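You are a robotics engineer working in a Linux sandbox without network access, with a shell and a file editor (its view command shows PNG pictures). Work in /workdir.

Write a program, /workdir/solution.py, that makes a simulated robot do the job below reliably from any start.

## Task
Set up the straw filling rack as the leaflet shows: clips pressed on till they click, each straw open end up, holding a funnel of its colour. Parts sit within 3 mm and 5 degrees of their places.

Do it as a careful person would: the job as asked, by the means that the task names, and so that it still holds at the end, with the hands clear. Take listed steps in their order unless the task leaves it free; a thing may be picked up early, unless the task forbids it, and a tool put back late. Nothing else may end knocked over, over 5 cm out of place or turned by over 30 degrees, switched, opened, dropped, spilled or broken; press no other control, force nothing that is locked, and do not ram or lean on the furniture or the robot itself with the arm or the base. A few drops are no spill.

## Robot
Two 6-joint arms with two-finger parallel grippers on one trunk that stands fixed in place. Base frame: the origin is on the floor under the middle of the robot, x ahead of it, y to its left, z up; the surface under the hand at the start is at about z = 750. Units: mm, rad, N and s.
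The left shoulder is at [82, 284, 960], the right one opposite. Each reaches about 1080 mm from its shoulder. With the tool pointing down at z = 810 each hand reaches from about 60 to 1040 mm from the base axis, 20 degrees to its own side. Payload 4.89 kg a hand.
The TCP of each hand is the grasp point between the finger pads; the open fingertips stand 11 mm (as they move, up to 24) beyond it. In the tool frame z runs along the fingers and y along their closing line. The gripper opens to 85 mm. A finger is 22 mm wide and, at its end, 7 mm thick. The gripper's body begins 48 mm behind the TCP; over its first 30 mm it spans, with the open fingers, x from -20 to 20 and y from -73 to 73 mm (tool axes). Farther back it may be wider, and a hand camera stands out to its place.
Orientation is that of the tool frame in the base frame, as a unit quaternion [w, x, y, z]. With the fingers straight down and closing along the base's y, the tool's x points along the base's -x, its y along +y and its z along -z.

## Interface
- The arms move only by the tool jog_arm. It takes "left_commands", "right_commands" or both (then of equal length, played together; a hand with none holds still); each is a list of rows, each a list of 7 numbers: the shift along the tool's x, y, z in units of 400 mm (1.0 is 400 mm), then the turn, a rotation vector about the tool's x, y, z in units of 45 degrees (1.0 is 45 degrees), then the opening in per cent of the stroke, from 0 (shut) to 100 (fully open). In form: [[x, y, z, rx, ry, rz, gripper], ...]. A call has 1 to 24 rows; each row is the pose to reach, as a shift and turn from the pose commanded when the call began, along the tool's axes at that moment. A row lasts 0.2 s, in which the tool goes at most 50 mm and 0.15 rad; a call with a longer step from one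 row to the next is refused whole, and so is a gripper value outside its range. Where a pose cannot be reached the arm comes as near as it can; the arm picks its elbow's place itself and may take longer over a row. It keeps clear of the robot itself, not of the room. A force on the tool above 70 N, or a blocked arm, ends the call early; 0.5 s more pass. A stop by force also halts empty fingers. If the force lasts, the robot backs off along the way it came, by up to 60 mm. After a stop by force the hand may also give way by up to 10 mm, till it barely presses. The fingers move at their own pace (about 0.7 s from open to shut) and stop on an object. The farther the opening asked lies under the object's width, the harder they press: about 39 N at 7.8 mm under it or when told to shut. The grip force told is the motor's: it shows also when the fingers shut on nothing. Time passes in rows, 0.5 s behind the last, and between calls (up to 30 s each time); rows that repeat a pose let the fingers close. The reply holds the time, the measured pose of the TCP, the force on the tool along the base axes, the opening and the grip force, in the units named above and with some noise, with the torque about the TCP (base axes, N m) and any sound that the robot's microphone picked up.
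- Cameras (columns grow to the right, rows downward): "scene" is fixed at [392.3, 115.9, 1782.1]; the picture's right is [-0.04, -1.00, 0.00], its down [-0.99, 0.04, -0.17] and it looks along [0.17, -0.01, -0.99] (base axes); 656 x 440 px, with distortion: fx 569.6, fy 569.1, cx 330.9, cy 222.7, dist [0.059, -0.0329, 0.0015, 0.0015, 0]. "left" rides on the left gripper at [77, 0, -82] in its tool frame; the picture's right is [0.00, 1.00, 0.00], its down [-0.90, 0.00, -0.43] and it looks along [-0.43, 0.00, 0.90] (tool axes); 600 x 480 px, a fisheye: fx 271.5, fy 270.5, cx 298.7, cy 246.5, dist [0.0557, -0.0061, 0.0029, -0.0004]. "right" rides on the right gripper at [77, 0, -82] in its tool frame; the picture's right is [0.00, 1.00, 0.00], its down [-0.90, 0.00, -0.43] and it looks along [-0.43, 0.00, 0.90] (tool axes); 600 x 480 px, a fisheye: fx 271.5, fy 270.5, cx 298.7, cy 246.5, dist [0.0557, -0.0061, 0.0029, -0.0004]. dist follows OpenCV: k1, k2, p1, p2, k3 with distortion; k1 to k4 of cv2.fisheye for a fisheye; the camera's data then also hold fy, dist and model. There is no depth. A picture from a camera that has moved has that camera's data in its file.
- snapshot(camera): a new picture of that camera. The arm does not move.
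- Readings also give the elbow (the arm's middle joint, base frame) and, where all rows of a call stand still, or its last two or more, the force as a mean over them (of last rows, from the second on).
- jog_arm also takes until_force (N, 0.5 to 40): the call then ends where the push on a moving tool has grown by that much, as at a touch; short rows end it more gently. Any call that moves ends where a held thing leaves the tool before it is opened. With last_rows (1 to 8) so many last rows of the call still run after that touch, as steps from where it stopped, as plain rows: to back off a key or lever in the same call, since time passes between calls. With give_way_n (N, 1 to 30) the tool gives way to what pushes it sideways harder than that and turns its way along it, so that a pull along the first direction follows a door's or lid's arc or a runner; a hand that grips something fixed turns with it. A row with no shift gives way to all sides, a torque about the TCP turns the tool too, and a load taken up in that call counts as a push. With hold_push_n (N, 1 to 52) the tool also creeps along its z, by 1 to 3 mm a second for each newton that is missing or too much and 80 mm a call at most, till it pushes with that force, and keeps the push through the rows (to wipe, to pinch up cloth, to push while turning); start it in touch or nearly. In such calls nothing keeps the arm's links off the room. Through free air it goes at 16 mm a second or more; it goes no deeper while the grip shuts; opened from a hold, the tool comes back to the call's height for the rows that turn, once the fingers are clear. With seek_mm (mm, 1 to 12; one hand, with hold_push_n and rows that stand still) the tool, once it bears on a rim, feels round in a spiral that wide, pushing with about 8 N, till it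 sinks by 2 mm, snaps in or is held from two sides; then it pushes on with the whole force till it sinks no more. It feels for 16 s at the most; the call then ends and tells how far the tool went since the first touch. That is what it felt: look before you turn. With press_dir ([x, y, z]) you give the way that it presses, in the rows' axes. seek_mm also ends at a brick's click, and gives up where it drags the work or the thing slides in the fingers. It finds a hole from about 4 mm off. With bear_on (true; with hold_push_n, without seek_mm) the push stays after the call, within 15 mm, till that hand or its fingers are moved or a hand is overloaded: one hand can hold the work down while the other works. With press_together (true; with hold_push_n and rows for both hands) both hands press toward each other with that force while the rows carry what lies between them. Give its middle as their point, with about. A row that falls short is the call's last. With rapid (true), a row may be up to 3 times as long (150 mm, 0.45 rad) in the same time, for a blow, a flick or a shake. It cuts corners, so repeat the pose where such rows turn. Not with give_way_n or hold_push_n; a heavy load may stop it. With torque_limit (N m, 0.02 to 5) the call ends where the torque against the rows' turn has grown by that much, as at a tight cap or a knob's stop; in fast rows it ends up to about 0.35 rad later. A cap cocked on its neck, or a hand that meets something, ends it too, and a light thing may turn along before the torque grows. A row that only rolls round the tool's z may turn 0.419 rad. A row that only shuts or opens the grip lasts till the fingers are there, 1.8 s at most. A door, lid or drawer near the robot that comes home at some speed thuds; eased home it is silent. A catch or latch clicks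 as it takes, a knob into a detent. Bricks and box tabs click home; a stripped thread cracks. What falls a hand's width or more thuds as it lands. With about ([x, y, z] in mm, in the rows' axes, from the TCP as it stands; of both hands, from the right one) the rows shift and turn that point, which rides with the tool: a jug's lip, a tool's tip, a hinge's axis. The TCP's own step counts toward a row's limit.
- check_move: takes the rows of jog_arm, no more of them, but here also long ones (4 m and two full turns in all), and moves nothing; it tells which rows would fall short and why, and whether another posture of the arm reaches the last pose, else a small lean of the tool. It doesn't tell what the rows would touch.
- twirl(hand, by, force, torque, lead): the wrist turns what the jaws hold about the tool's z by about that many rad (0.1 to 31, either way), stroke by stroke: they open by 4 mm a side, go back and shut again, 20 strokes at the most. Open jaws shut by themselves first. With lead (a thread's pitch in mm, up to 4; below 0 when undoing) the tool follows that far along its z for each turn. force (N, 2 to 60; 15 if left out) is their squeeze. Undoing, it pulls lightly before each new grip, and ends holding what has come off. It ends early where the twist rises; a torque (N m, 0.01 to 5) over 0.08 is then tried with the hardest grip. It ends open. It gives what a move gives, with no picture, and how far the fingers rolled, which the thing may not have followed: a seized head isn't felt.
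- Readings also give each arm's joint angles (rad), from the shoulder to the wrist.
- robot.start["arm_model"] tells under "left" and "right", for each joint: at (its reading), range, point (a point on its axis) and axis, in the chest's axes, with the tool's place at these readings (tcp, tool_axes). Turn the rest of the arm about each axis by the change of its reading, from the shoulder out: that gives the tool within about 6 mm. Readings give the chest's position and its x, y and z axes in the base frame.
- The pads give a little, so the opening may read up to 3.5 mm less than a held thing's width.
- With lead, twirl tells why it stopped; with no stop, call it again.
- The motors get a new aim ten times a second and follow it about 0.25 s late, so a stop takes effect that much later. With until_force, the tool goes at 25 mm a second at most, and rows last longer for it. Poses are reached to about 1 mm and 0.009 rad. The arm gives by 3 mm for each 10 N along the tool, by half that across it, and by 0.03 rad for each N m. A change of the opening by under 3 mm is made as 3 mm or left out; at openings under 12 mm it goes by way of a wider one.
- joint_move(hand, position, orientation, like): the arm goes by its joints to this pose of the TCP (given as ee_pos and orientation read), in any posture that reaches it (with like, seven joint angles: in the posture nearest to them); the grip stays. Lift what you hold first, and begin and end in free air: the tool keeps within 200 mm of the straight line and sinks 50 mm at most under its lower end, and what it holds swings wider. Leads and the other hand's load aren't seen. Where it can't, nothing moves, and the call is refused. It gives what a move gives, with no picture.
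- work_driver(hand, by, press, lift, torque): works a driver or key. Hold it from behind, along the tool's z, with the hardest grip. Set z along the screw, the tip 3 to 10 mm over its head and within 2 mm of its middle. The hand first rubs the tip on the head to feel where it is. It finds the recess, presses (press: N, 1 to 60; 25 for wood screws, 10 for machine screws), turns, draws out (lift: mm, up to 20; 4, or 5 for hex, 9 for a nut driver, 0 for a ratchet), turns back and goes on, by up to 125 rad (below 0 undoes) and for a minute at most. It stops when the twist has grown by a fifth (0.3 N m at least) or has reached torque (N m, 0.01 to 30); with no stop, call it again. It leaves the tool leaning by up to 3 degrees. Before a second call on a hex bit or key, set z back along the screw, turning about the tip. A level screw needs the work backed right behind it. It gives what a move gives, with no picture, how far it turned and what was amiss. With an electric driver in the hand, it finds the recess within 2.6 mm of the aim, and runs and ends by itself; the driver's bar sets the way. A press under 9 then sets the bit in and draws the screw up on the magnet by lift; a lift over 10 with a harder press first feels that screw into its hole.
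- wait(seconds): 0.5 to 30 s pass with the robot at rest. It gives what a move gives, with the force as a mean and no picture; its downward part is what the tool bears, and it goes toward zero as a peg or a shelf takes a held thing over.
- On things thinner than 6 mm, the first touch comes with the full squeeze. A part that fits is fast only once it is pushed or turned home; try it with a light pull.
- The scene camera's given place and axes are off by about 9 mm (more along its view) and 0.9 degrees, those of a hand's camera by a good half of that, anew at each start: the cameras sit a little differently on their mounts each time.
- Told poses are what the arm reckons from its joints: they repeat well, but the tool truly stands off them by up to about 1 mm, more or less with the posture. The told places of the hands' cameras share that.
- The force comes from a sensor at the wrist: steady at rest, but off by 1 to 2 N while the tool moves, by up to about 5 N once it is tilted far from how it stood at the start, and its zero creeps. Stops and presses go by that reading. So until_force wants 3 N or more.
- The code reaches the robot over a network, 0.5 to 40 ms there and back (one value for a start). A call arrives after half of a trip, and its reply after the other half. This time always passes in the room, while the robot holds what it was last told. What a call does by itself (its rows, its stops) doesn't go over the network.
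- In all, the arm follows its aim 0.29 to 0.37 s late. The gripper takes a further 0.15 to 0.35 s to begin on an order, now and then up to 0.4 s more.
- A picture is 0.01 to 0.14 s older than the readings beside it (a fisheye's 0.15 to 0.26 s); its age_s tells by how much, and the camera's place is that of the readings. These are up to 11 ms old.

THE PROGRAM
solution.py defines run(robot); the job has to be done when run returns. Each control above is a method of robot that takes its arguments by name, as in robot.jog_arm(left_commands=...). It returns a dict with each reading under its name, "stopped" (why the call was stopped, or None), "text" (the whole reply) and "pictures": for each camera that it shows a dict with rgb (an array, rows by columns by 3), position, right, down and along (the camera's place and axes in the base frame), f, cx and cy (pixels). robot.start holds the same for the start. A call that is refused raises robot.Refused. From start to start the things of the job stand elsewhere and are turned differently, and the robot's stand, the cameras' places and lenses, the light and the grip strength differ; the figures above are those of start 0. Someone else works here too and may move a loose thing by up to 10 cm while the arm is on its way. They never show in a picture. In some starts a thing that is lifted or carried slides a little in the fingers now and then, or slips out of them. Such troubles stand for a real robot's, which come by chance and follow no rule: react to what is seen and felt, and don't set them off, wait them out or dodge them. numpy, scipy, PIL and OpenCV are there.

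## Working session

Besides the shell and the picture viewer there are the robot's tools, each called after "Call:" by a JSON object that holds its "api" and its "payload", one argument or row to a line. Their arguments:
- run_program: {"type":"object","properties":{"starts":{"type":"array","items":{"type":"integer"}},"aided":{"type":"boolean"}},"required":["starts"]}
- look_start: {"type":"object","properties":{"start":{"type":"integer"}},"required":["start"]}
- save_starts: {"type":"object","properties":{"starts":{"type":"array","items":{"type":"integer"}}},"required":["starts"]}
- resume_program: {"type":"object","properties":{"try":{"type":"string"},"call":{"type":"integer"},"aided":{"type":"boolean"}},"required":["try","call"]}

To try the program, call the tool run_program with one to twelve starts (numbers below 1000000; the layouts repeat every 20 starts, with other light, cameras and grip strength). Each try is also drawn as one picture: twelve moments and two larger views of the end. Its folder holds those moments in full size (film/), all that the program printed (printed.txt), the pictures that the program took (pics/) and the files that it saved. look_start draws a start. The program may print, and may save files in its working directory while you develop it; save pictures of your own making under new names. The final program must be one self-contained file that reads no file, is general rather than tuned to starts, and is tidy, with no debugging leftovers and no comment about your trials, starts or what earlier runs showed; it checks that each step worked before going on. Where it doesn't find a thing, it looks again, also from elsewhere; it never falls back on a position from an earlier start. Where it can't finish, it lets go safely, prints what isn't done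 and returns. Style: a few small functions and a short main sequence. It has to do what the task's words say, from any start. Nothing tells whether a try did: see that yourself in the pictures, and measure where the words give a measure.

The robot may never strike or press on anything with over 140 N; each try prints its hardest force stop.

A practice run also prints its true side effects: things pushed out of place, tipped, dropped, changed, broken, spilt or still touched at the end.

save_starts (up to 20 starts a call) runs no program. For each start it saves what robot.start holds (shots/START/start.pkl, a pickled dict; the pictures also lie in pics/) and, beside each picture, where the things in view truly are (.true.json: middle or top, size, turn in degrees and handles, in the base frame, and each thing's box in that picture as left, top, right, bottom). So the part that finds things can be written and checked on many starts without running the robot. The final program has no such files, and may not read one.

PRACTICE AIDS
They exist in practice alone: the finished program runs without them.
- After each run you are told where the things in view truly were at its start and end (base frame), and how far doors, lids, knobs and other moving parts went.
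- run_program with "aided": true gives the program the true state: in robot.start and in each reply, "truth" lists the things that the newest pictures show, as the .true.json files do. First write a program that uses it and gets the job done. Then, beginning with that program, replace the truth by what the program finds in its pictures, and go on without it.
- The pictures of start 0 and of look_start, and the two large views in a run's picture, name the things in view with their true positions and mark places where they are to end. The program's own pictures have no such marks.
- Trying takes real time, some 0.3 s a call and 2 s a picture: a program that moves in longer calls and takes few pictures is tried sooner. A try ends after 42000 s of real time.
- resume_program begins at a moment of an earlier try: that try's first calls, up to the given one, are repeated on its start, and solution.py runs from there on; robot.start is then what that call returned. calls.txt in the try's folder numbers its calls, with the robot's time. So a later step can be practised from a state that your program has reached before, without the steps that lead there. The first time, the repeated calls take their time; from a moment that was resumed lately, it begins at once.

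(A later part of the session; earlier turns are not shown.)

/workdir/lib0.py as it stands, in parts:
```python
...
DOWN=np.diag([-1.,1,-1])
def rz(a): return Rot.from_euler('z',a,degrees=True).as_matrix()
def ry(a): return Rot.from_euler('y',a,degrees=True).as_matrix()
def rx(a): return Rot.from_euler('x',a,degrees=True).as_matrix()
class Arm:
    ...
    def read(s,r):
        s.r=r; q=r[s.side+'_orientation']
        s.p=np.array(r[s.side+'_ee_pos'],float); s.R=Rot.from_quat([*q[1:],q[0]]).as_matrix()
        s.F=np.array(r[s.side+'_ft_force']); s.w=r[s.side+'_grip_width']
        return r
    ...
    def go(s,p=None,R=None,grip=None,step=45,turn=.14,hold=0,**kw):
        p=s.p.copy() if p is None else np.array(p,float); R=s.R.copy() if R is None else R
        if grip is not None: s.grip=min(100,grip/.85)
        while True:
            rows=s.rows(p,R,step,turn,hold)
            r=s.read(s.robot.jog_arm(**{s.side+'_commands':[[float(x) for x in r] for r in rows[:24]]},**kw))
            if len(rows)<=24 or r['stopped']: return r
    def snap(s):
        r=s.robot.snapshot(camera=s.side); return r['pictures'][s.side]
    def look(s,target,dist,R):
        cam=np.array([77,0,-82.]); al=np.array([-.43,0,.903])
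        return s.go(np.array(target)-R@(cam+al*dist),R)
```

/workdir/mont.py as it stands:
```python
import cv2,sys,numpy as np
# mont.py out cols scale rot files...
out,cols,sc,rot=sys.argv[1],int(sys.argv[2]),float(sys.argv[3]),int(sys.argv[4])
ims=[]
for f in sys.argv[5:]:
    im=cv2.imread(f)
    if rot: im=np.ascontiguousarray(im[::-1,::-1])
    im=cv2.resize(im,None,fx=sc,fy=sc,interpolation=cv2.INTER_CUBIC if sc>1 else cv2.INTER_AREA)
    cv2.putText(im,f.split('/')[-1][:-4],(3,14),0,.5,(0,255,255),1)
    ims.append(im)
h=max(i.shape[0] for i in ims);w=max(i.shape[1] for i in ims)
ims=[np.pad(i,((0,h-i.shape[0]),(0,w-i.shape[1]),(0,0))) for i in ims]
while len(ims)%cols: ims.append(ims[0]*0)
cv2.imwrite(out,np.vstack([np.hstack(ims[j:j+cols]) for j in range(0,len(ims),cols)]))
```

Call:
{"api": "run_program", "payload": {
  "starts": [0],
  "aided": true
}}

```text
start 0: the program ran to its end; ended at 44 s after 37 calls; force stops 0; side effects: none; picture: runs/004_start0/film.png
truly, at the start (base frame, mm): filling rack base middle [550.0, 127.0, 767.0], turned -88.0 degrees; well bar middle [644.0, 106.0, 773.0], turned -87.0 degrees; guide plate middle [735.0, 97.0, 768.0], turned -83.0 degrees; white upright middle [697.0, 368.0, 820.0], turned -127.0 degrees; white upright middle [667.0, 328.0, 820.0], turned -127.0 degrees; red straw middle [539.0, 357.0, 832.0], turned -90.0 degrees; red funnel middle [425.0, 122.0, 772.0], turned -91.0 degrees; red straw middle [494.0, 397.0, 832.0], turned -90.0 degrees; red funnel middle [668.0, -103.0, 772.0], turned -171.0 degrees; yellow straw middle [495.0, 317.0, 832.0], turned -90.0 degrees; yellow funnel middle [831.0, -201.0, 772.0], turned -17.0 degrees; yellow straw middle [538.0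, 397.0, 832.0], turned -90.0 degrees; yellow funnel middle [739.0, -105.0, 772.0], turned -55.0 degrees; green straw middle [495.0, 357.0, 832.0], turned -90.0 degrees; green funnel middle [711.0, -170.0, 772.0], turned 50.0 degrees; green straw middle [539.0, 317.0, 832.0], turned -90.0 degrees
truly, at the end (base frame, mm): filling rack base middle [550.0, 127.0, 767.0], turned -88.0 degrees; well bar middle [644.0, 106.0, 773.0], turned -87.0 degrees; guide plate middle [735.0, 97.0, 768.0], turned -83.0 degrees; white upright middle [697.0, 368.0, 820.0], turned -127.0 degrees; white upright middle [667.0, 328.0, 820.0], turned -127.0 degrees; red straw middle [539.0, 357.0, 832.0], turned -90.0 degrees; red funnel middle [425.0, 122.0, 772.0], turned -91.0 degrees; red straw middle [494.0, 397.0, 832.0], turned -90.0 degrees; red funnel middle [668.0, -103.0, 772.0], turned -171.0 degrees; yellow straw middle [495.0, 317.0, 832.0], turned -90.0 degrees; yellow funnel middle [831.0, -201.0, 772.0], turned -17.0 degrees; yellow straw middle [538.0, 397.0, 832.0], turned -90.0 degrees; yellow funnel middle [739.0, -105.0, 772.0], turned -55.0 degrees; green straw middle [495.0, 357.0, 832.0], turned -90.0 degrees; green funnel middle [711.0, -170.0, 772.0], turned 50.0 degrees; green straw middle [539.0, 317.0, 832.0], turned -90.0 degrees
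unnel', 'green straw']
upright [701.6 328.2 932.9] ['filling rack base', 'well bar', 'guide plate', 'white upright', 'white upright', 'red straw', 'red funnel', 'red straw', 'red funnel', 'yellow straw', 'yellow funnel', 'yellow straw', 'yellow funnel', 'green straw', 'green funnel', 'green straw']
upright [644.5 298.  910.5] ['filling rack base', 'well bar', 'guide plate', 'white upright', 'white upright', 'red straw', 'red funnel', 'red straw', 'red funnel', 'yellow straw', 'yellow funnel', 'yellow straw', 'yellow funnel', 'green straw', 'green funnel', 'green straw']
straws [548.7 357.6 960.7] ['filling rack base', 'well bar', 'guide plate', 'white upright', 'white upright', 'red straw', 'red funnel', 'red straw', 'red funnel', 'yellow straw', 'yellow funnel', 'yellow straw', 'yellow funnel', 'green straw', 'green funnel', 'green straw']
clip [424.1 -24.1 814. ] ['filling rack base', 'well bar', 'guide plate', 'white upright', 'white upright', 'red straw', 'red funnel', 'red straw', 'red funnel', 'yellow straw', 'yellow funnel', 'yellow straw', 'yellow funnel', 'green straw', 'green funnel', 'green straw']
clip [394.8 -25.3 807.5] ['filling rack base', 'well bar', 'guide plate', 'white upright', 'white upright', 'red straw', 'red funnel', 'red straw', 'red funnel', 'yellow straw', 'yellow funnel', 'yellow straw', 'yellow funnel', 'green straw', 'green funnel', 'green straw']
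clip [390.1 -20.1 807. ] ['filling rack base', 'well bar', 'guide plate', 'white upright', 'white upright', 'red straw', 'red funnel', 'red straw', 'red funnel', 'yellow straw', 'yellow funnel', 'yellow straw', 'yellow funnel', 'green straw', 'green funnel', 'green straw']
funnel [424.7  88.1 827.8] ['filling rack base', 'well bar', 'guide plate', 'white upright', 'white upright', 'red straw', 'red funnel', 'red straw', 'red funnel', 'yellow straw', 'yellow funnel', 'yellow straw', 'yellow funnel', 'green straw', 'green funnel', 'green straw']
funnel [459.2 122.8 836.9] ['filling rack base', 'well bar', 'guide plate', 'white upright', 'white upright', 'red straw', 'red funnel', 'red straw', 'red funnel', 'yellow straw', 'yellow funnel', 'yellow straw', 'yellow funnel', 'green straw', 'green funnel', 'green straw']
pin [526.   10.7 831. ] ['filling rack base', 'well bar', 'guide plate', 'white upright', 'white upright', 'red straw', 'red funnel', 'red straw', 'red funnel', 'yellow straw', 'yellow funnel', 'yellow straw', 'yellow funnel', 'green straw', 'green funnel', 'green straw']
```

```bash
cd /workdir; ls runs/004_start0/pics/*.png | xargs -n1 basename | tr '\n' ' '; python3 mont.py v/a.png 3 1 1 $(ls runs/004_start0/pics/*left.png | tail -8); python3 mont.py v/b.png 3 1 1 $(ls runs/004_start0/pics/*right.png | tail -6)
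```

```text
000_left.png 000_right.png 000_scene.png 003_left.png 005_left.png 008_left.png 010_left.png 012_left.png 016_left.png 019_left.png 022_left.png 027_right.png 030_right.png 032_right.png 036_right.png 039_right.png 043_right.png 
```

View /workdir/v/a.png

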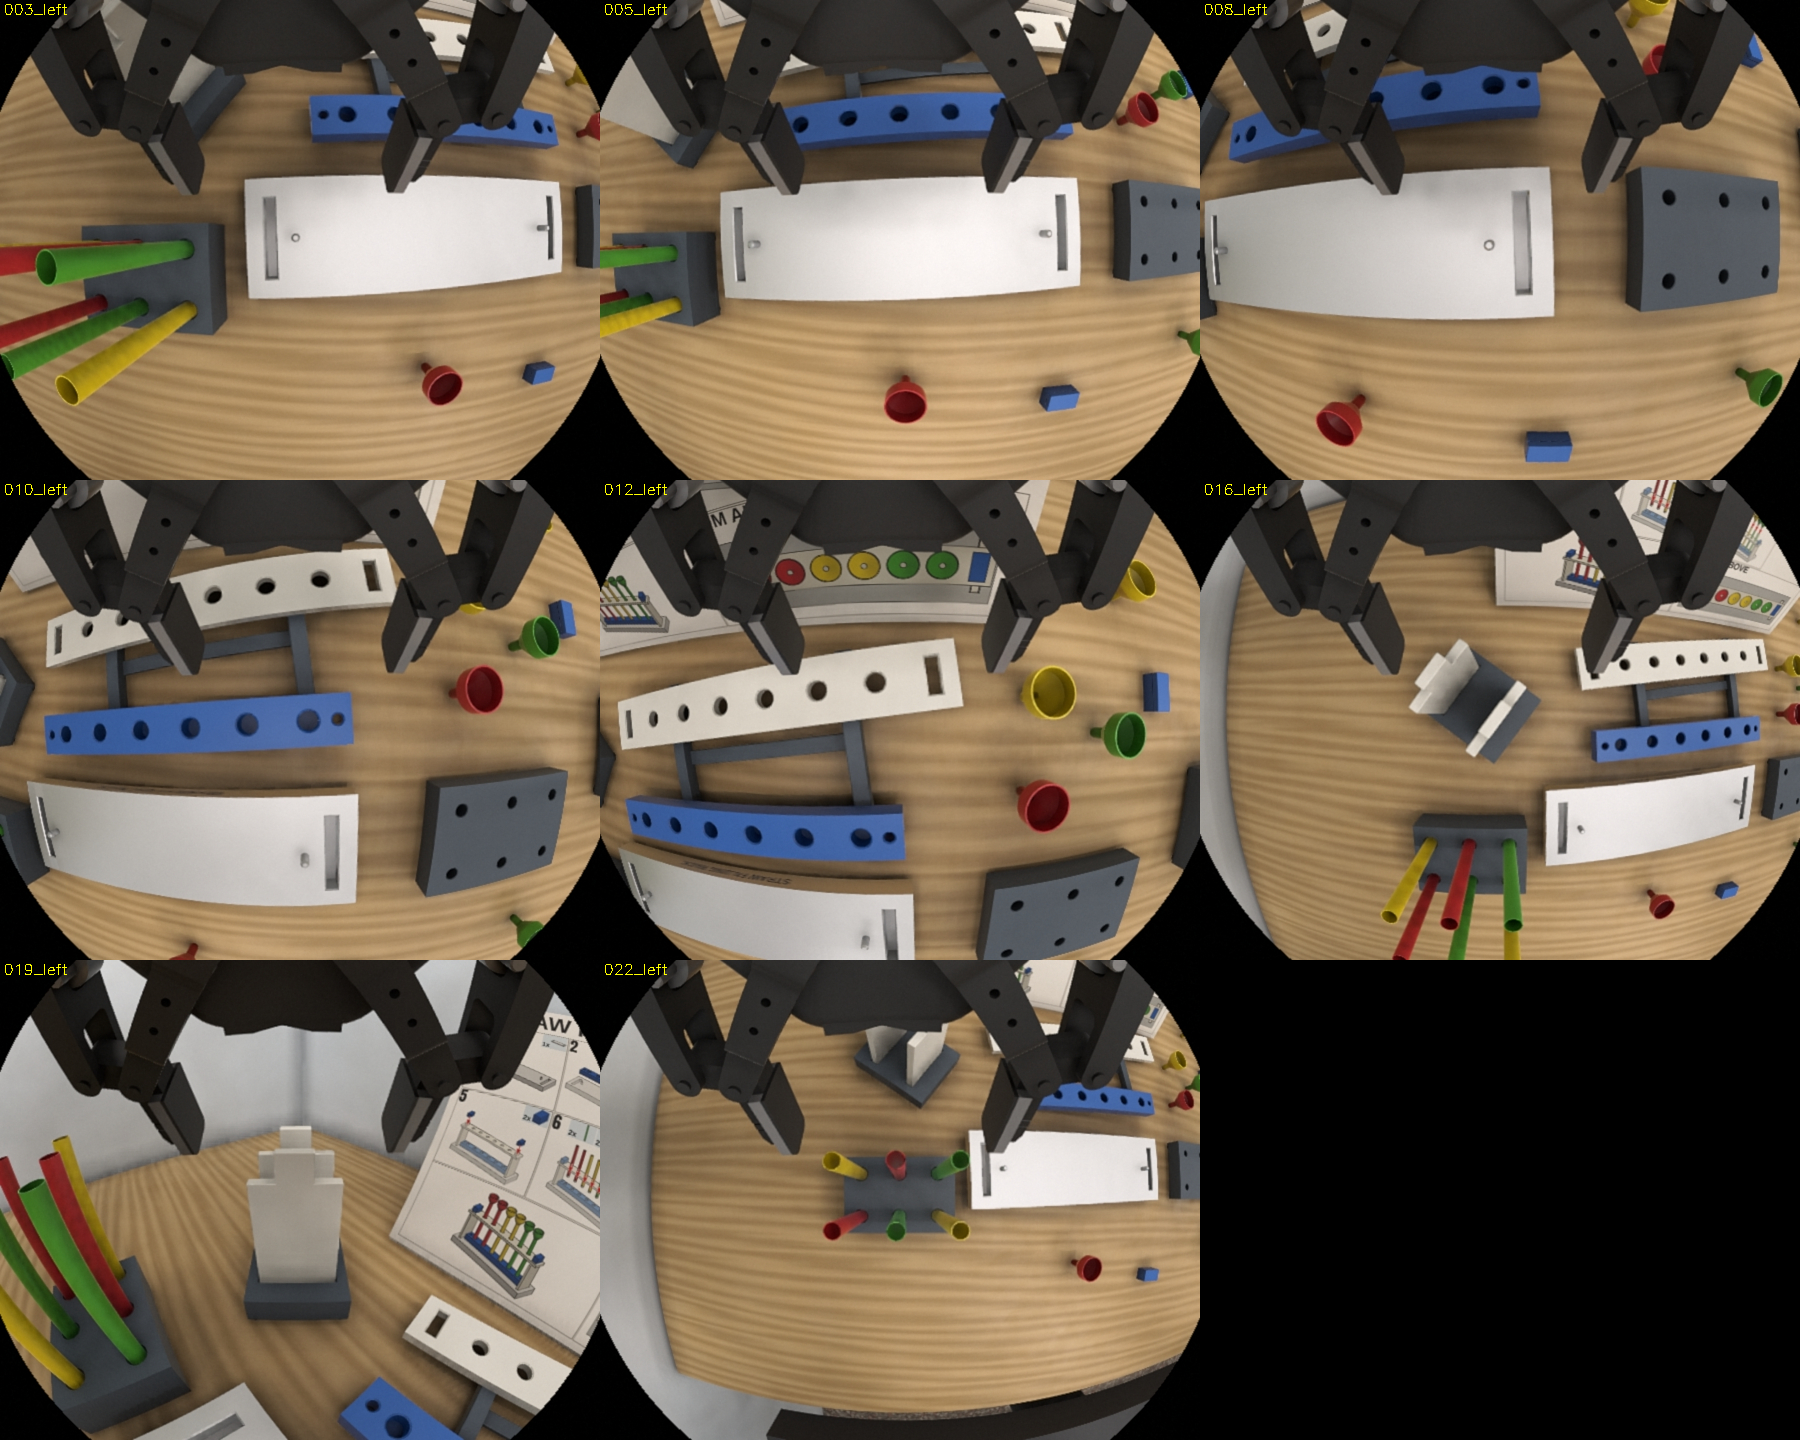

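View /workdir/v/b.png

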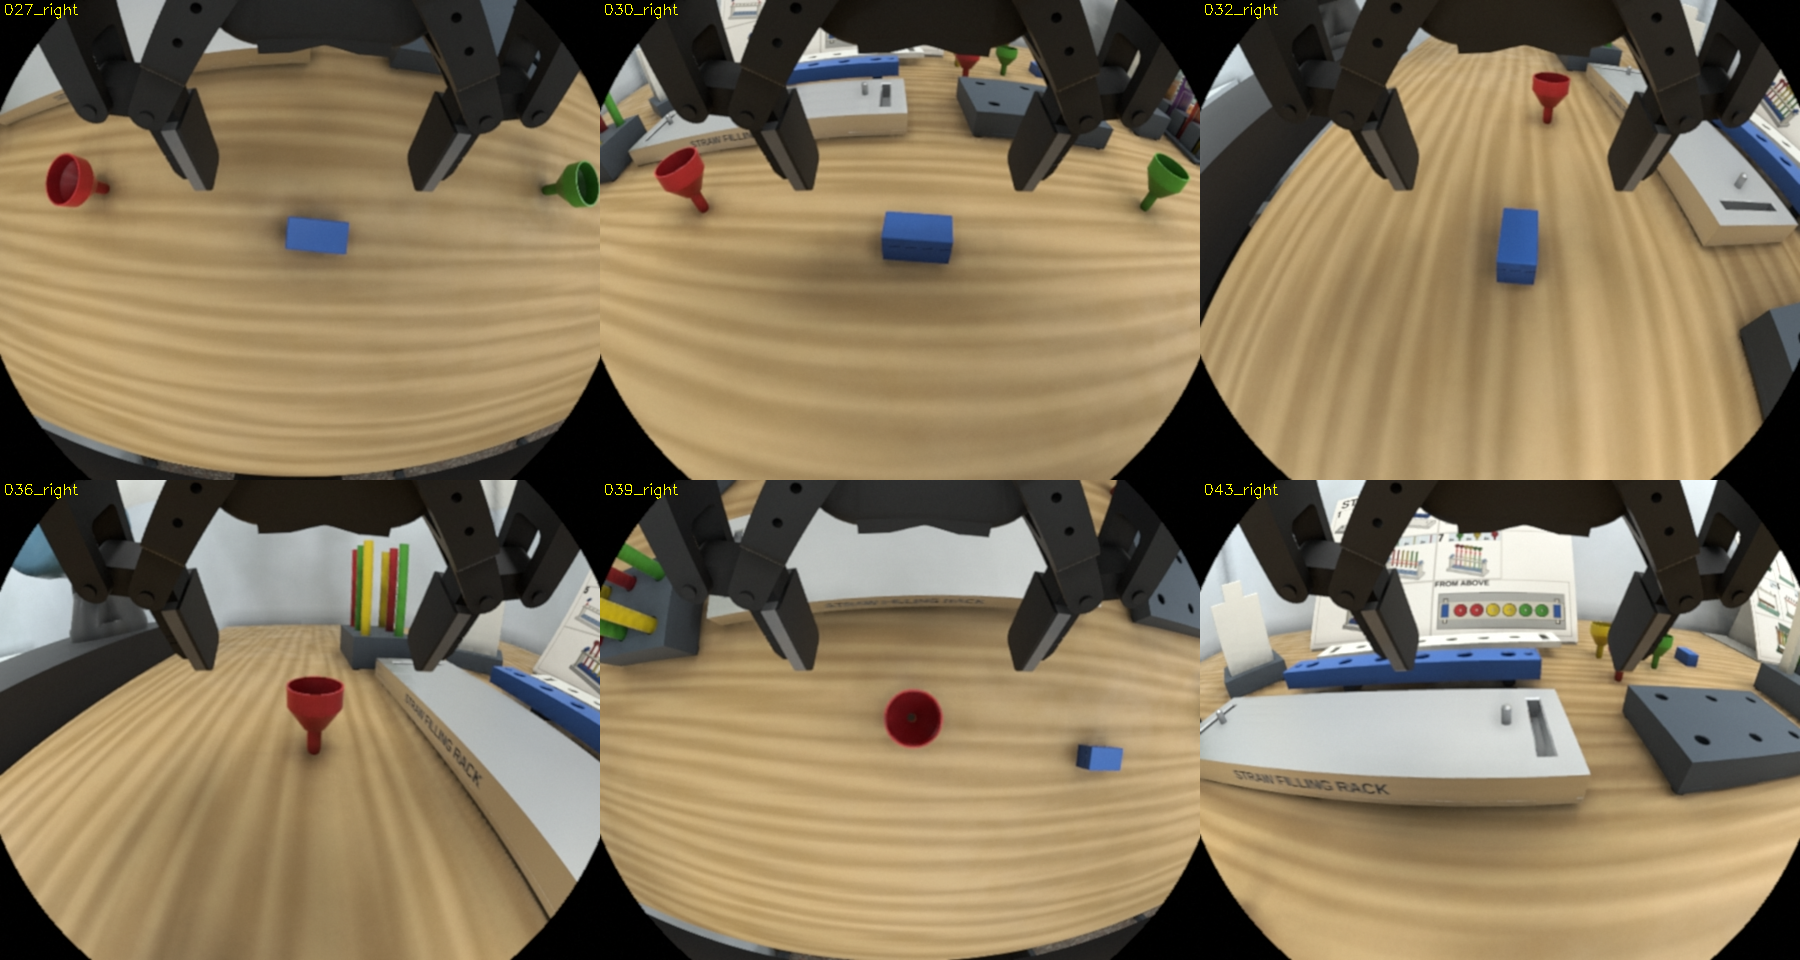

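```bash
cd /workdir; cat lib0.py > solution.py; cat >> solution.py <<'E'
def run(robot):
    L,Rr=Arm(robot,'left'),Arm(robot,'right')
    D=[]
    def shot(a,t,d,R,name):
        a.look(t,d,R); r=a.read(robot.wait(seconds=.5)); p=a.snap(); D.append(dict(name=name,side=a.side,pic=p,p=a.p,R=a.R,w=a.w,q=r[a.side+'_joint angles']))
    Rr.go([450,-400,1100])
    L.go([600,150,1050])
    for a in (L,Rr):
        for yaw,tilt,roll,d in ((0,0,0,330),(0,25,0,330),(60,0,0,300),(120,15,0,300),(60,25,0,250),(0,0,20,280),(0,0,-20,280),(-60,0,0,300),(-120,15,0,300),(-60,25,0,250),(0,-20,0,280),(0,10,0,200)):
            shot(a,[570,100,766],d,rz(yaw)@rx(roll)@ry(tilt)@DOWN,'cal')
        if a is L:
            for w in (70,55,40,25,12,0):
                a.go(grip=w); shot(a,[550,127,766],150,DOWN,'grip')
            a.go(grip=85)
            for y in (240,10):
                for t in (0,25): shot(a,[550,y,766],160 if y<100 else 250,ry(t)@DOWN,'slot')
            shot(a,[690,60,776],150,ry(25)@DOWN,'holes')
            shot(a,[740,30,776],145,ry(10)@DOWN,'holes')
            shot(a,[645,30,776],150,ry(10)@DOWN,'holes')
            a.go([645,100,980])
            for yaw,t in ((53,-30),(53,0),(53,25),(-37,25),(-37,-10)):
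                shot(a,[667,328,875],150,rz(yaw)@ry(t)@DOWN,'upright')
            for t in (0,25): shot(a,[517,337,907],140,ry(t)@DOWN,'straw')
            L.go([450,450,1100],DOWN)
            Rr.go([550,50,1050])
    a=Rr
    for yaw,t in ((0,25),(0,-20),(90,-30)): shot(a,[425,122,785],150,rz(yaw)@ry(t)@DOWN,'funnel')
    a.go([425,50,900])
    for yaw,t in ((90,-30),(0,25),(0,-30)): shot(a,[390,-30,760],145,rz(yaw)@ry(t)@DOWN,'clip')
    Rr.go([425,-200,1000],DOWN)
    pickle.dump(D,open('cal.pkl','wb'))
E
```

```text
(no output)
```

Call:
{"api": "run_program", "payload": {
  "starts": [0],
  "aided": true
}}

```text
start 0: the program ran to its end; ended at 166 s after 164 calls; force stops 0; side effects: none; picture: runs/005_start0/film.png
truly, at the start (base frame, mm): filling rack base middle [550.0, 127.0, 767.0], turned -88.0 degrees; well bar middle [644.0, 106.0, 773.0], turned -87.0 degrees; guide plate middle [735.0, 97.0, 768.0], turned -83.0 degrees; white upright middle [697.0, 368.0, 820.0], turned -127.0 degrees; white upright middle [667.0, 328.0, 820.0], turned -127.0 degrees; red straw middle [539.0, 357.0, 832.0], turned -90.0 degrees; red funnel middle [425.0, 122.0, 772.0], turned -91.0 degrees; red straw middle [494.0, 397.0, 832.0], turned -90.0 degrees; red funnel middle [668.0, -103.0, 772.0], turned -171.0 degrees; yellow straw middle [495.0, 317.0, 832.0], turned -90.0 degrees; yellow funnel middle [831.0, -201.0, 772.0], turned -17.0 degrees; yellow straw middle [538.0, 397.0, 832.0], turned -90.0 degrees; yellow funnel middle [739.0, -105.0, 772.0], turned -55.0 degrees; green straw middle [495.0, 357.0, 832.0], turned -90.0 degrees; green funnel middle [711.0, -170.0, 772.0], turned 50.0 degrees; green straw middle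 [539.0, 317.0, 832.0], turned -90.0 degrees
truly, at the end (base frame, mm): filling rack base middle [550.0, 127.0, 767.0], turned -88.0 degrees; well bar middle [644.0, 106.0, 773.0], turned -87.0 degrees; guide plate middle [735.0, 97.0, 768.0], turned -83.0 degrees; white upright middle [697.0, 368.0, 820.0], turned -127.0 degrees; white upright middle [667.0, 328.0, 820.0], turned -127.0 degrees; red straw middle [539.0, 357.0, 832.0], turned -90.0 degrees; red funnel middle [425.0, 122.0, 772.0], turned -91.0 degrees; red straw middle [494.0, 397.0, 832.0], turned -90.0 degrees; red funnel middle [668.0, -103.0, 772.0], turned -171.0 degrees; yellow straw middle [495.0, 317.0, 832.0], turned -90.0 degrees; yellow funnel middle [831.0, -201.0, 772.0], turned -17.0 degrees; yellow straw middle [538.0, 397.0, 832.0], turned -90.0 degrees; yellow funnel middle [739.0, -105.0, 772.0], turned -55.0 degrees; green straw middle [495.0, 357.0, 832.0], turned -90.0 degrees; green funnel middle [711.0, -170.0, 772.0], turned 50.0 degrees; green straw middle [539.0, 317.0, 832.0], turned -90.0 degrees
```

```bash
cd /workdir; ls runs/005_start0; cat > t1.py <<'E'
import pickle,numpy as np,cv2
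from scipy.spatial.transform import Rotation as Rot
np.set_printoptions(precision=3,suppress=True,linewidth=150)
D=pickle.load(open('runs/005_start0/cal.pkl','rb'))
for side in ('left','right'):
    A=[]
    for d in D:
        if d['side']!=side: continue
        p=d['pic']; C=np.array([p['right'],p['down'],p['along']]).T
        A.append([*(d['R'].T@(p['position']-d['p'])),*Rot.from_matrix(d['R'].T@C).as_euler('ZXY',degrees=True)])
    A=np.array(A); print(side,A.mean(0),A.std(0))
A=[]
for i in range(20):
    s=pickle.load(open(f'shots/{i}/start.pkl','rb'))
    p=s['pictures']['left'];q=s['left_orientation'];R=Rot.from_quat([*q[1:],q[0]]).as_matrix();C=np.array([p['right'],p['down'],p['along']]).T
    A.append([*(R.T@(p['position']-s['left_ee_pos'])),*Rot.from_matrix(R.T@C).as_euler('ZXY',degrees=True),p['f'],p['cx'],p['cy'],*p['dist']])
print(np.mean(A,0),np.std(A,0))
print([(i,d['name'],d['w']) for i,d in enumerate(D) if d['name']!='cal'])
ims=[cv2.resize(cv2.imread(f'shots/{i}/pics/000_{s}.png')[::-1,::-1],(360,288),interpolation=cv2.INTER_AREA) for i in range(20) for s in (['left','right'][i%2],)]
cv2.imwrite('v/a.png',np.vstack([np.hstack(ims[j:j+5]) for j in range(0,20,5)]))
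E
python3 t1.py
```

```text
cal.pkl
calls.txt
film
film.png
pics
printed.txt
solution.py
left [ 76.464  -0.807 -81.843  90.069 -25.454   0.038] [0.147 0.139 0.161 0.048 0.056 0.06 ]
right [ 76.184   0.259 -82.305  90.057 -25.464   0.02 ] [0.114 0.123 0.117 0.051 0.069 0.059]
[ 76.432  -0.846 -81.656  89.994 -25.45   -0.013 271.5   298.7   246.5     0.056  -0.006   0.003  -0.   ] [0.291 0.141 0.427 0.074 0.062 0.067 0.    0.    0.    0.    0.    0.    0.   ]
[(12, 'grip', 70.3), (13, 'grip', 55.2), (14, 'grip', 40.4), (15, 'grip', 25.2), (16, 'grip', 12.4), (17, 'grip', 0.0), (18, 'slot', 85.2), (19, 'slot', 85.2), (20, 'slot', 85.2), (21, 'slot', 85.2), (22, 'holes', 85.2), (23, 'holes', 85.2), (24, 'holes', 85.2), (25, 'upright', 85.2), (26, 'upright', 85.2), (27, 'upright', 85.2), (28, 'upright', 85.2), (29, 'upright', 85.2), (30, 'straw', 85.2), (31, 'straw', 85.2), (44, 'funnel', 85.2), (45, 'funnel', 85.2), (46, 'funnel', 85.2), (47, 'clip', 85.2), (48, 'clip', 85.2), (49, 'clip', 85.2)]
```

View /workdir/v/a.png

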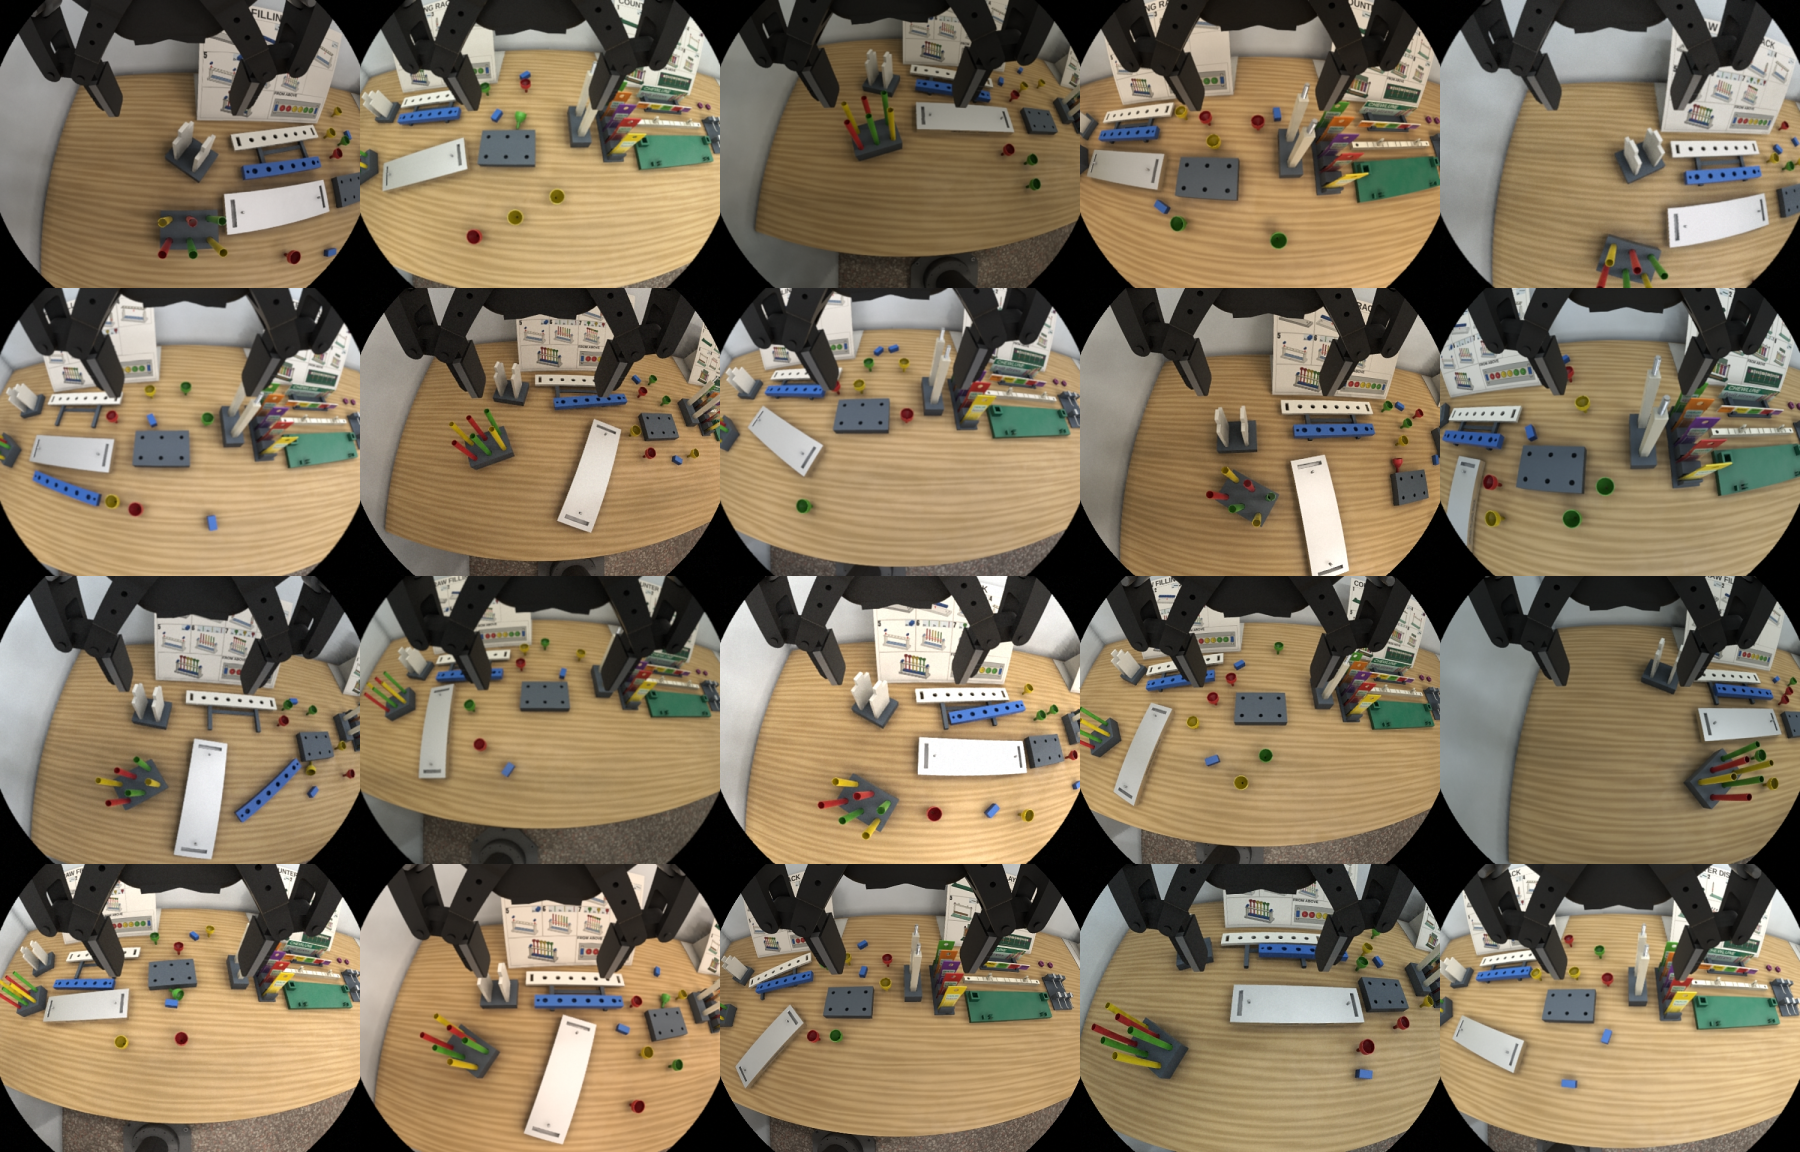

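```bash
cd /workdir; cat > geo.py <<'E'
import pickle,numpy as np,cv2
from scipy.spatial.transform import Rotation as Rot
from scipy.optimize import least_squares
from scipy import ndimage as ndi
np.set_printoptions(precision=2,suppress=True,linewidth=170)
def pose(p=(0,0,0),rv=(0,0,0)):
    T=np.eye(4); T[:3,:3]=Rot.from_rotvec(rv).as_matrix(); T[:3,3]=p; return T
def ap(T,P): return np.asarray(P)@T[:3,:3].T+T[:3,3]
inv=np.linalg.inv
def told(p):
    T=np.eye(4); T[:3,:3]=Rot.from_matrix(np.array([p['right'],p['down'],p['along']]).T).as_matrix(); T[:3,3]=p['position']; return T
def proj(p,Q,dk=(0,0,0,0)):
    r=np.hypot(Q[...,0],Q[...,1])+1e-9; th=np.arctan2(r,Q[...,2]); k=p['dist']; t2=th*th
    d=th*(1+t2*(k[0]+dk[3]+t2*(k[1]+t2*(k[2]+t2*k[3]))))/r*(1+dk[0])
    return np.stack([p['f']*d*Q[...,0]+p['cx']+dk[1],p['fy']*d*Q[...,1]+p['cy']+dk[2]],-1)
def samp(im,uv):
    sh=uv.shape[:-1]; u=uv.reshape(sh[0],-1,2).astype(np.float32)
    return cv2.remap(im,u,None,cv2.INTER_CUBIC).reshape(*sh,-1)
def rectify(p,C,T,xr,yr,s):
    X,Y=np.meshgrid(np.arange(xr[0],xr[1],1/s),np.arange(yr[1],yr[0],-1/s))
    return samp(p['rgb'],proj(p,ap(inv(C)@T,np.stack([X,Y,0*X],-1))))[...,::-1].copy()
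def grid(im,xr,yr,s,step=5):
    for x in range(int(np.ceil(xr[0]/step))*step,int(xr[1]),step):
        u=int(round((x-xr[0])*s))
        if x%(2*step)==0: cv2.putText(im,str(x),(u-8,10),0,.35,(0,0,255),1)
        for y in range(int(np.ceil(yr[0]/step))*step,int(yr[1]),step):
            v=int(round((yr[1]-y)*s)); cv2.circle(im,(u,v),1,(0,0,255),-1)
            if y%(2*step)==0: cv2.putText(im,str(y),(0,v+4),0,.35,(0,0,255),1)
    return im
def rect(cx,cy,a,b,z,step=4,m=1.5):
    P=[];N=[]
    for s in (1,-1):
        for x in np.linspace(-a+m,a-m,max(2,int(2*a/step))): P.append([cx+x,cy+s*b,z]);N.append([0,s,0])
        for y in np.linspace(-b+m,b-m,max(2,int(2*b/step))): P.append([cx+s*a,cy+y,z]);N.append([s,0,0])
    return np.array(P,float),np.array(N,float)
def search(p,M,P,N,reach,chan,minc=4):
    im=p['rgb'].astype(np.float32)
    uv=proj(p,ap(M,P)); Tn=np.cross(N,[0,0,1]); t=proj(p,ap(M,P+.1*Tn))-uv; t/=np.linalg.norm(t,axis=1)[:,None]
    n=t[:,::-1]*[1,-1]; n*=np.sign(((proj(p,ap(M,P+.1*N))-uv)*n).sum(1))[:,None]
    s=np.arange(-reach-2,reach+2.01,.5)
    pr=sum(samp(im,uv[:,None]+s[:,None]*n[:,None]+k*t[:,None]) for k in (-1,0,1))/3
    g=-ndi.gaussian_filter1d(pr@np.array(chan),1.5,axis=1,order=1)*2
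    i=g[:,4:-4].argmax(1)+4; a=np.arange(len(P)); y0,y1,y2=g[a,i-1],g[a,i],g[a,i+1]
    off=s[i]+.5*np.clip(.5*(y0-y2)/(y0-2*y1+y2-1e-9),-1,1)
    ok=(y1>minc)&(y1>=y0)&(y1>=y2)&(uv[:,0]>5)&(uv[:,0]<595)&(uv[:,1]>5)&(uv[:,1]<475)
    return uv+off[:,None]*n,n,ok,pr,i
E
cat > t2.py <<'E'
from geo import *
D=pickle.load(open('runs/005_start0/cal.pkl','rb'))
P,N=rect(0,0,150,45,0)
out={}
for side in ('left','right'):
  V=[d for d in D if d['side']==side and d['name'] in('cal','slot')]
  dark=np.max([d['pic']['rgb'].max(2) for d in V],0)<140
  dark=ndi.binary_dilation(dark,iterations=10)
  for free in (0,1):
    x=np.zeros(6+6+1+4)
    def un(x): return pose(x[:3],x[3:6]/100),pose([550,127,766],[0,0,np.radians(-88)])@pose(x[6:9],x[9:12]/100)
    for reach in (14,8,4,2,2):
        X,B=un(x); obs=[]
        for d in V:
            p=d['pic']; m,n,ok,pr,i=search(p,inv(told(p)@X)@B,P,N,reach,[0,0,1],8)
            ok&=~dark[np.clip(m[:,1].astype(int),0,479),np.clip(m[:,0].astype(int),0,599)]
            obs.append((p,told(p),P[ok],m[ok],n[ok]))
        def rs(x):
            X,B=un(x); return [((proj(p,ap(inv(C@X)@B,Q),x[13:]*[.01,1,1,.01]*free)-m)*n).sum(1)+x[12] for p,C,Q,m,n in obs]
        x=least_squares(lambda x:np.concatenate(rs(x)+[x*.01]),x,loss='cauchy',f_scale=max(.4,reach/5)).x
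    print(side,x); print(np.array([np.median(abs(r))*1.5 for r in rs(x)]))
    if not free:
        out[side]=un(x)
        X,B=un(x)
        for p,C,Q,m,n in obs:
            r=least_squares(lambda y:((proj(p,ap(inv(C@X)@pose(y[:3])@B@pose(rv=[0,0,y[3]/100]),Q))-m)*n).sum(1)+x[12],np.zeros(4),loss='cauchy',f_scale=.3)
            print('  ',r.x,round(np.median(abs(r.fun))*1.5,2))
pickle.dump(out,open('cal0.pkl','wb'))
E
python3 t2.py
```

```text
left [-3.84  3.15 -5.03 -0.09  0.93  0.4  -0.34 -0.73  5.79 -0.2   0.05 -0.48  0.22  0.    0.    0.    0.  ]
[0.17 0.19 0.09 0.17 0.12 0.12 0.21 0.21 0.12 0.18 0.19 0.25 0.18 0.3  0.26 0.22]
   [ 0.04 -0.14 -0.33  0.01] 0.13
   [ 0.01  0.06  0.1  -0.03] 0.18
   [ 0.01 -0.08  0.07 -0.05] 0.07
   [0.14 0.21 0.13 0.01] 0.08
   [-0.07  0.21  0.19  0.01] 0.08
   [0.01 0.08 0.01 0.  ] 0.1
   [-0.12 -0.22 -0.03  0.01] 0.13
   [-0.14 -0.29  0.03 -0.07] 0.08
   [-0.02 -0.17 -0.02 -0.03] 0.1
   [ 0.12 -0.09  0.14 -0.01] 0.09
   [ 0.14 -0.21 -0.08 -0.03] 0.13
   [-0.1   0.09 -0.2  -0.01] 0.13
   [ 0.09 -0.07 -0.27  0.03] 0.14
   [ 0.15  0.28 -0.18  0.02] 0.14
   [ 0.04  0.03  0.26 -0.01] 0.11
   [-0.01  0.17  0.38  0.04] 0.12
left [-4.07  3.1  -4.83 -0.07  0.55  0.4  -0.3  -0.73  5.8  -0.24  0.04 -0.48  0.23 -0.09 -1.23 -0.11  0.  ]
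[0.15 0.18 0.08 0.16 0.12 0.11 0.22 0.19 0.11 0.17 0.18 0.23 0.16 0.27 0.26 0.15]
right [ 4.33  3.48  3.9   0.52  0.93 -0.35 -0.15 -0.22  6.8  -0.27  0.16 -0.41  0.33  0.    0.    0.    0.  ]
[0.13 0.17 0.1  0.11 0.14 0.35 0.14 0.29 0.08 0.23 0.18 0.14]
   [ 0.05  0.1  -0.08  0.04] 0.11
   [-0.09  0.21  0.16 -0.05] 0.13
   [-0.08  0.04  0.24  0.04] 0.07
   [ 0.09  0.16  0.2  -0.03] 0.09
   [-0.04 -0.09  0.22 -0.05] 0.07
   [ 0.22 -0.09  0.19  0.01] 0.08
   [-0.01 -0.01 -0.15 -0.04] 0.1
   [-0.18 -0.09 -0.26 -0.01] 0.07
   [-0.01  0.05  0.02  0.  ] 0.08
   [ 0.16 -0.1  -0.   -0.02] 0.1
   [ 0.16 -0.12 -0.25  0.07] 0.13
   [ 0.   -0.01  0.01  0.02] 0.13
right [ 4.19  3.34  4.16  0.94  0.67 -0.31 -0.16 -0.19  6.82 -0.3   0.19 -0.46  0.28  0.06 -0.82 -1.26 -0.31]
[0.14 0.15 0.1  0.11 0.13 0.37 0.14 0.28 0.08 0.21 0.17 0.12]
```

```bash
cd /workdir; cat > t3.py <<'E'
from geo import *
D=pickle.load(open('runs/005_start0/cal.pkl','rb')); K=pickle.load(open('cal0.pkl','rb'))
def cam(i): return told(D[i]['pic'])@K[D[i]['side']][0]
def R(i,T,xr,yr,s=7): return grid(rectify(D[i]['pic'],cam(i),T,xr,yr,s),xr,yr,s)
def yaw(p,a): return pose(p,[0,0,np.radians(a)])
def cat(ims):
    h=max(i.shape[0] for i in ims); return np.hstack([np.pad(i,((0,h-i.shape[0]),(0,4),(0,0))) for i in ims])
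def vcat(ims):
    h=max(i.shape[1] for i in ims); return np.vstack([np.pad(i,((0,4),(0,h-i.shape[1]),(0,0))) for i in ims])
if __name__=='__main__':
  B=K['left'][1]
  U=yaw([667,328,757],-127)
  Uf=U@pose([4,0,0])@np.array([[0,0,1,0],[1,0,0,0],[0,1,0,0],[0,0,0,1.]])
  side=np.array([[0,0,-1,0],[-1,0,0,0],[0,1,0,0],[0,0,0,1.]])
  r1=cat([R(21,B,(100,155),(-40,40)),R(24,yaw([644,106,782],-87),(45,128),(-22,22)),R(23,yaw([735,97,772],-83),(48,153),(-28,28))])
  r2=cat([R(25,Uf,(-35,35),(90,135)),R(27,U@pose([0,0,126]),(-12,12),(-35,35)),R(46,yaw([425,122,750.8],90)@side,(-22,22),(-8,55)),R(48,yaw([390,-33,768],90),(-22,22),(-15,15)),R(49,yaw([381.5,-33,750.8],0)@side,(-22,22),(-5,35))])
  cv2.imwrite('v/a.png',vcat([r1,r2]))
E
python3 t3.py
```

```text
(no output)
```

View /workdir/v/a.png

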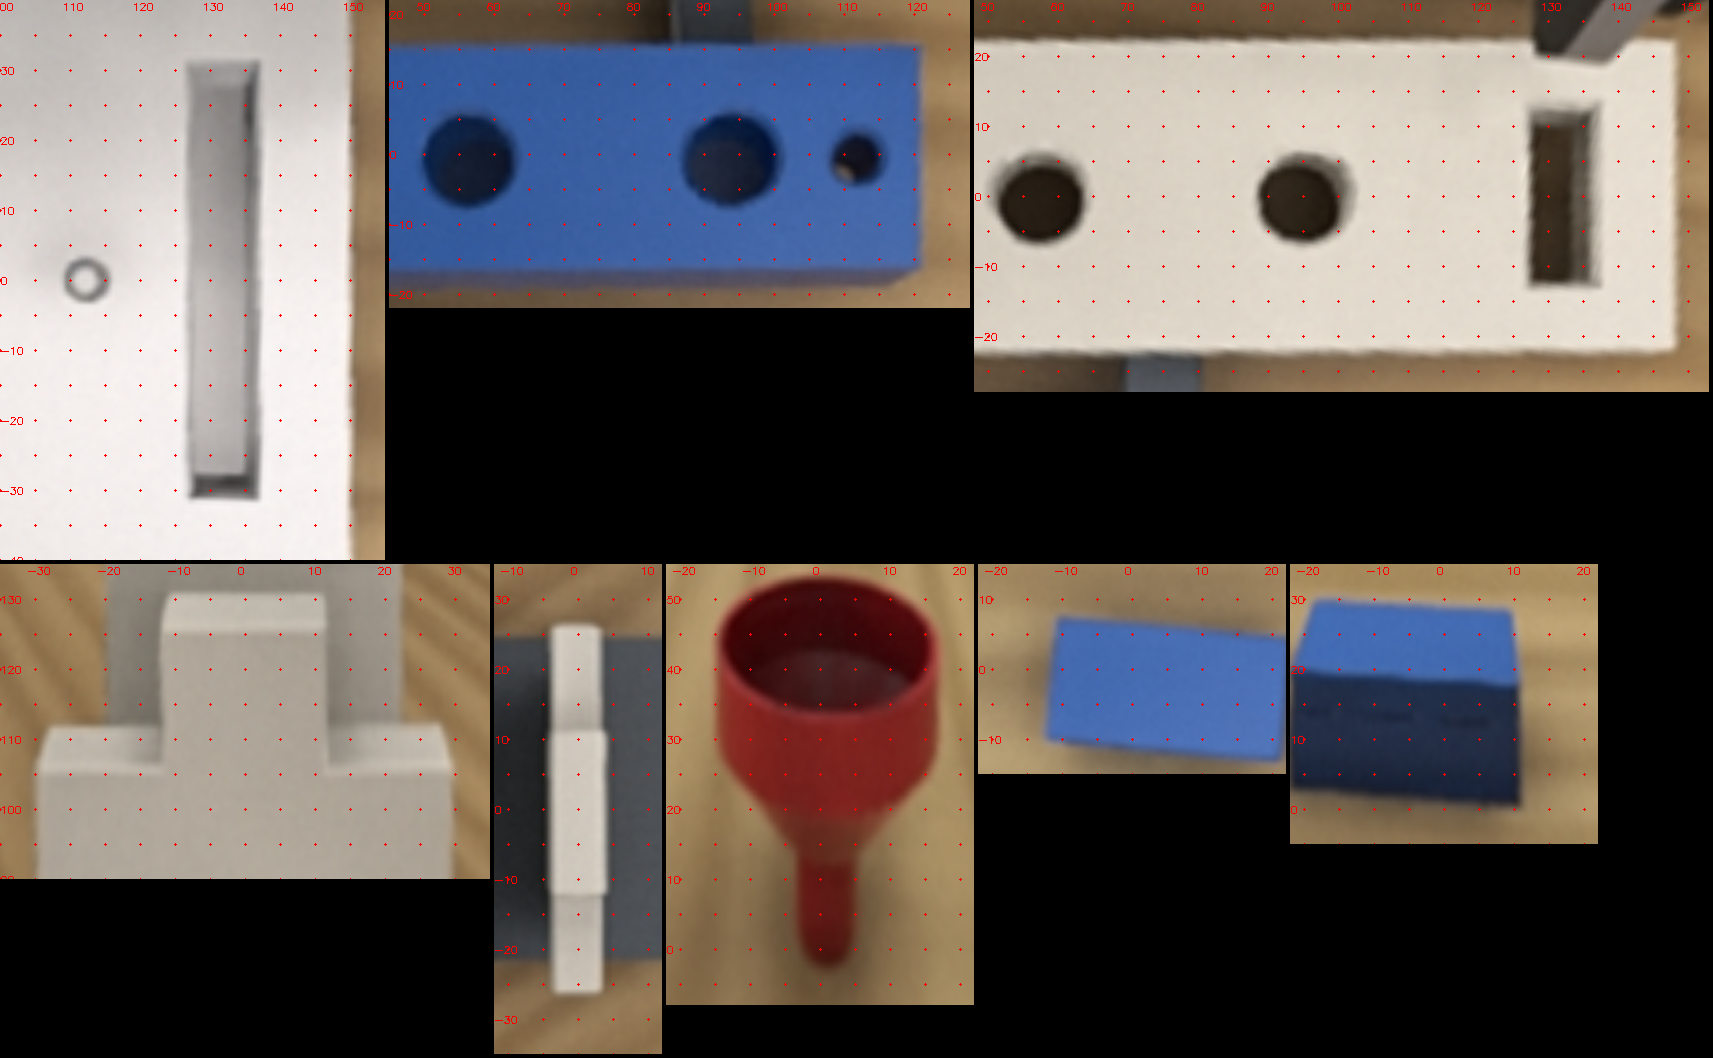

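```bash
cd /workdir; cat lib0.py > solution.py; cat >> solution.py <<'E'
def run(robot):
    np.set_printoptions(precision=2,suppress=True)
    a=Arm(robot,'right')
    T=np.array([420,-300,830.]); R=rz(30)@DOWN
    def st(tag): print(tag,a.p-T,Rot.from_matrix(a.R@R.T).as_rotvec()*1000,a.F,a.w,a.r['stopped'],a.r['time'])
    def rel(d,rv=(0,0,0),n=1,hold=0,**kw):
        d=R.T@d; rv=R.T@rv
        return a.read(robot.jog_arm(right_commands=[[*map(float,d*k/n/400),*map(float,rv*k/n/(np.pi/4)),a.grip] for k in list(range(1,n+1))+[n]*hold],**kw))
    a.go([420,-300,1000]); a.go(T,R,grip=12); st('go')
    a.read(robot.wait(seconds=.5)); st('wait')
    a.read(robot.wait(seconds=2)); st('wait')
    for i in range(2): rel([0,0,0]); st('zero')
    for i in range(4): a.go(T,R); st('fix')
    for i in range(4): rel([.2,0,0]); st('x+.2')
    for i in range(4): rel([-.2,0,0]); st('x-.2')
    for i in range(3): rel([0,.3,0]); st('y+.3')
    for i in range(3): rel([0,-.3,0]); st('y-.3')
    for i in range(4): rel([0,0,-5],n=3); st('z-5')
    for i in range(2): rel([0,0,5],n=3); st('z+5')
    for i in range(2): rel([0,0,-20],n=3); st('z-20')
    r=rel([0,0,-15],n=15,until_force=3); st('touch'); print(r['text'][:300])
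    a.read(robot.wait(seconds=.5)); st('wait')
    rel([0,0,0]); st('zero')
    rel([0,0,5]); st('up5')
    r=rel([0,0,-15],n=5,until_force=4); st('touch')
    rel([0,0,-2]); st('dn2')
    rel([0,0,-2]); st('dn2')
    rel([0,0,10]); st('up10')
    print(robot.check_move(right_commands=[[-1.8,0,0,0,0,0,50]]))
    print(robot.check_move(right_commands=[[-.8,0,0,0,0,0,50]]))
    a.go([420,-300,1000])
E
```

```text
(no output)
```

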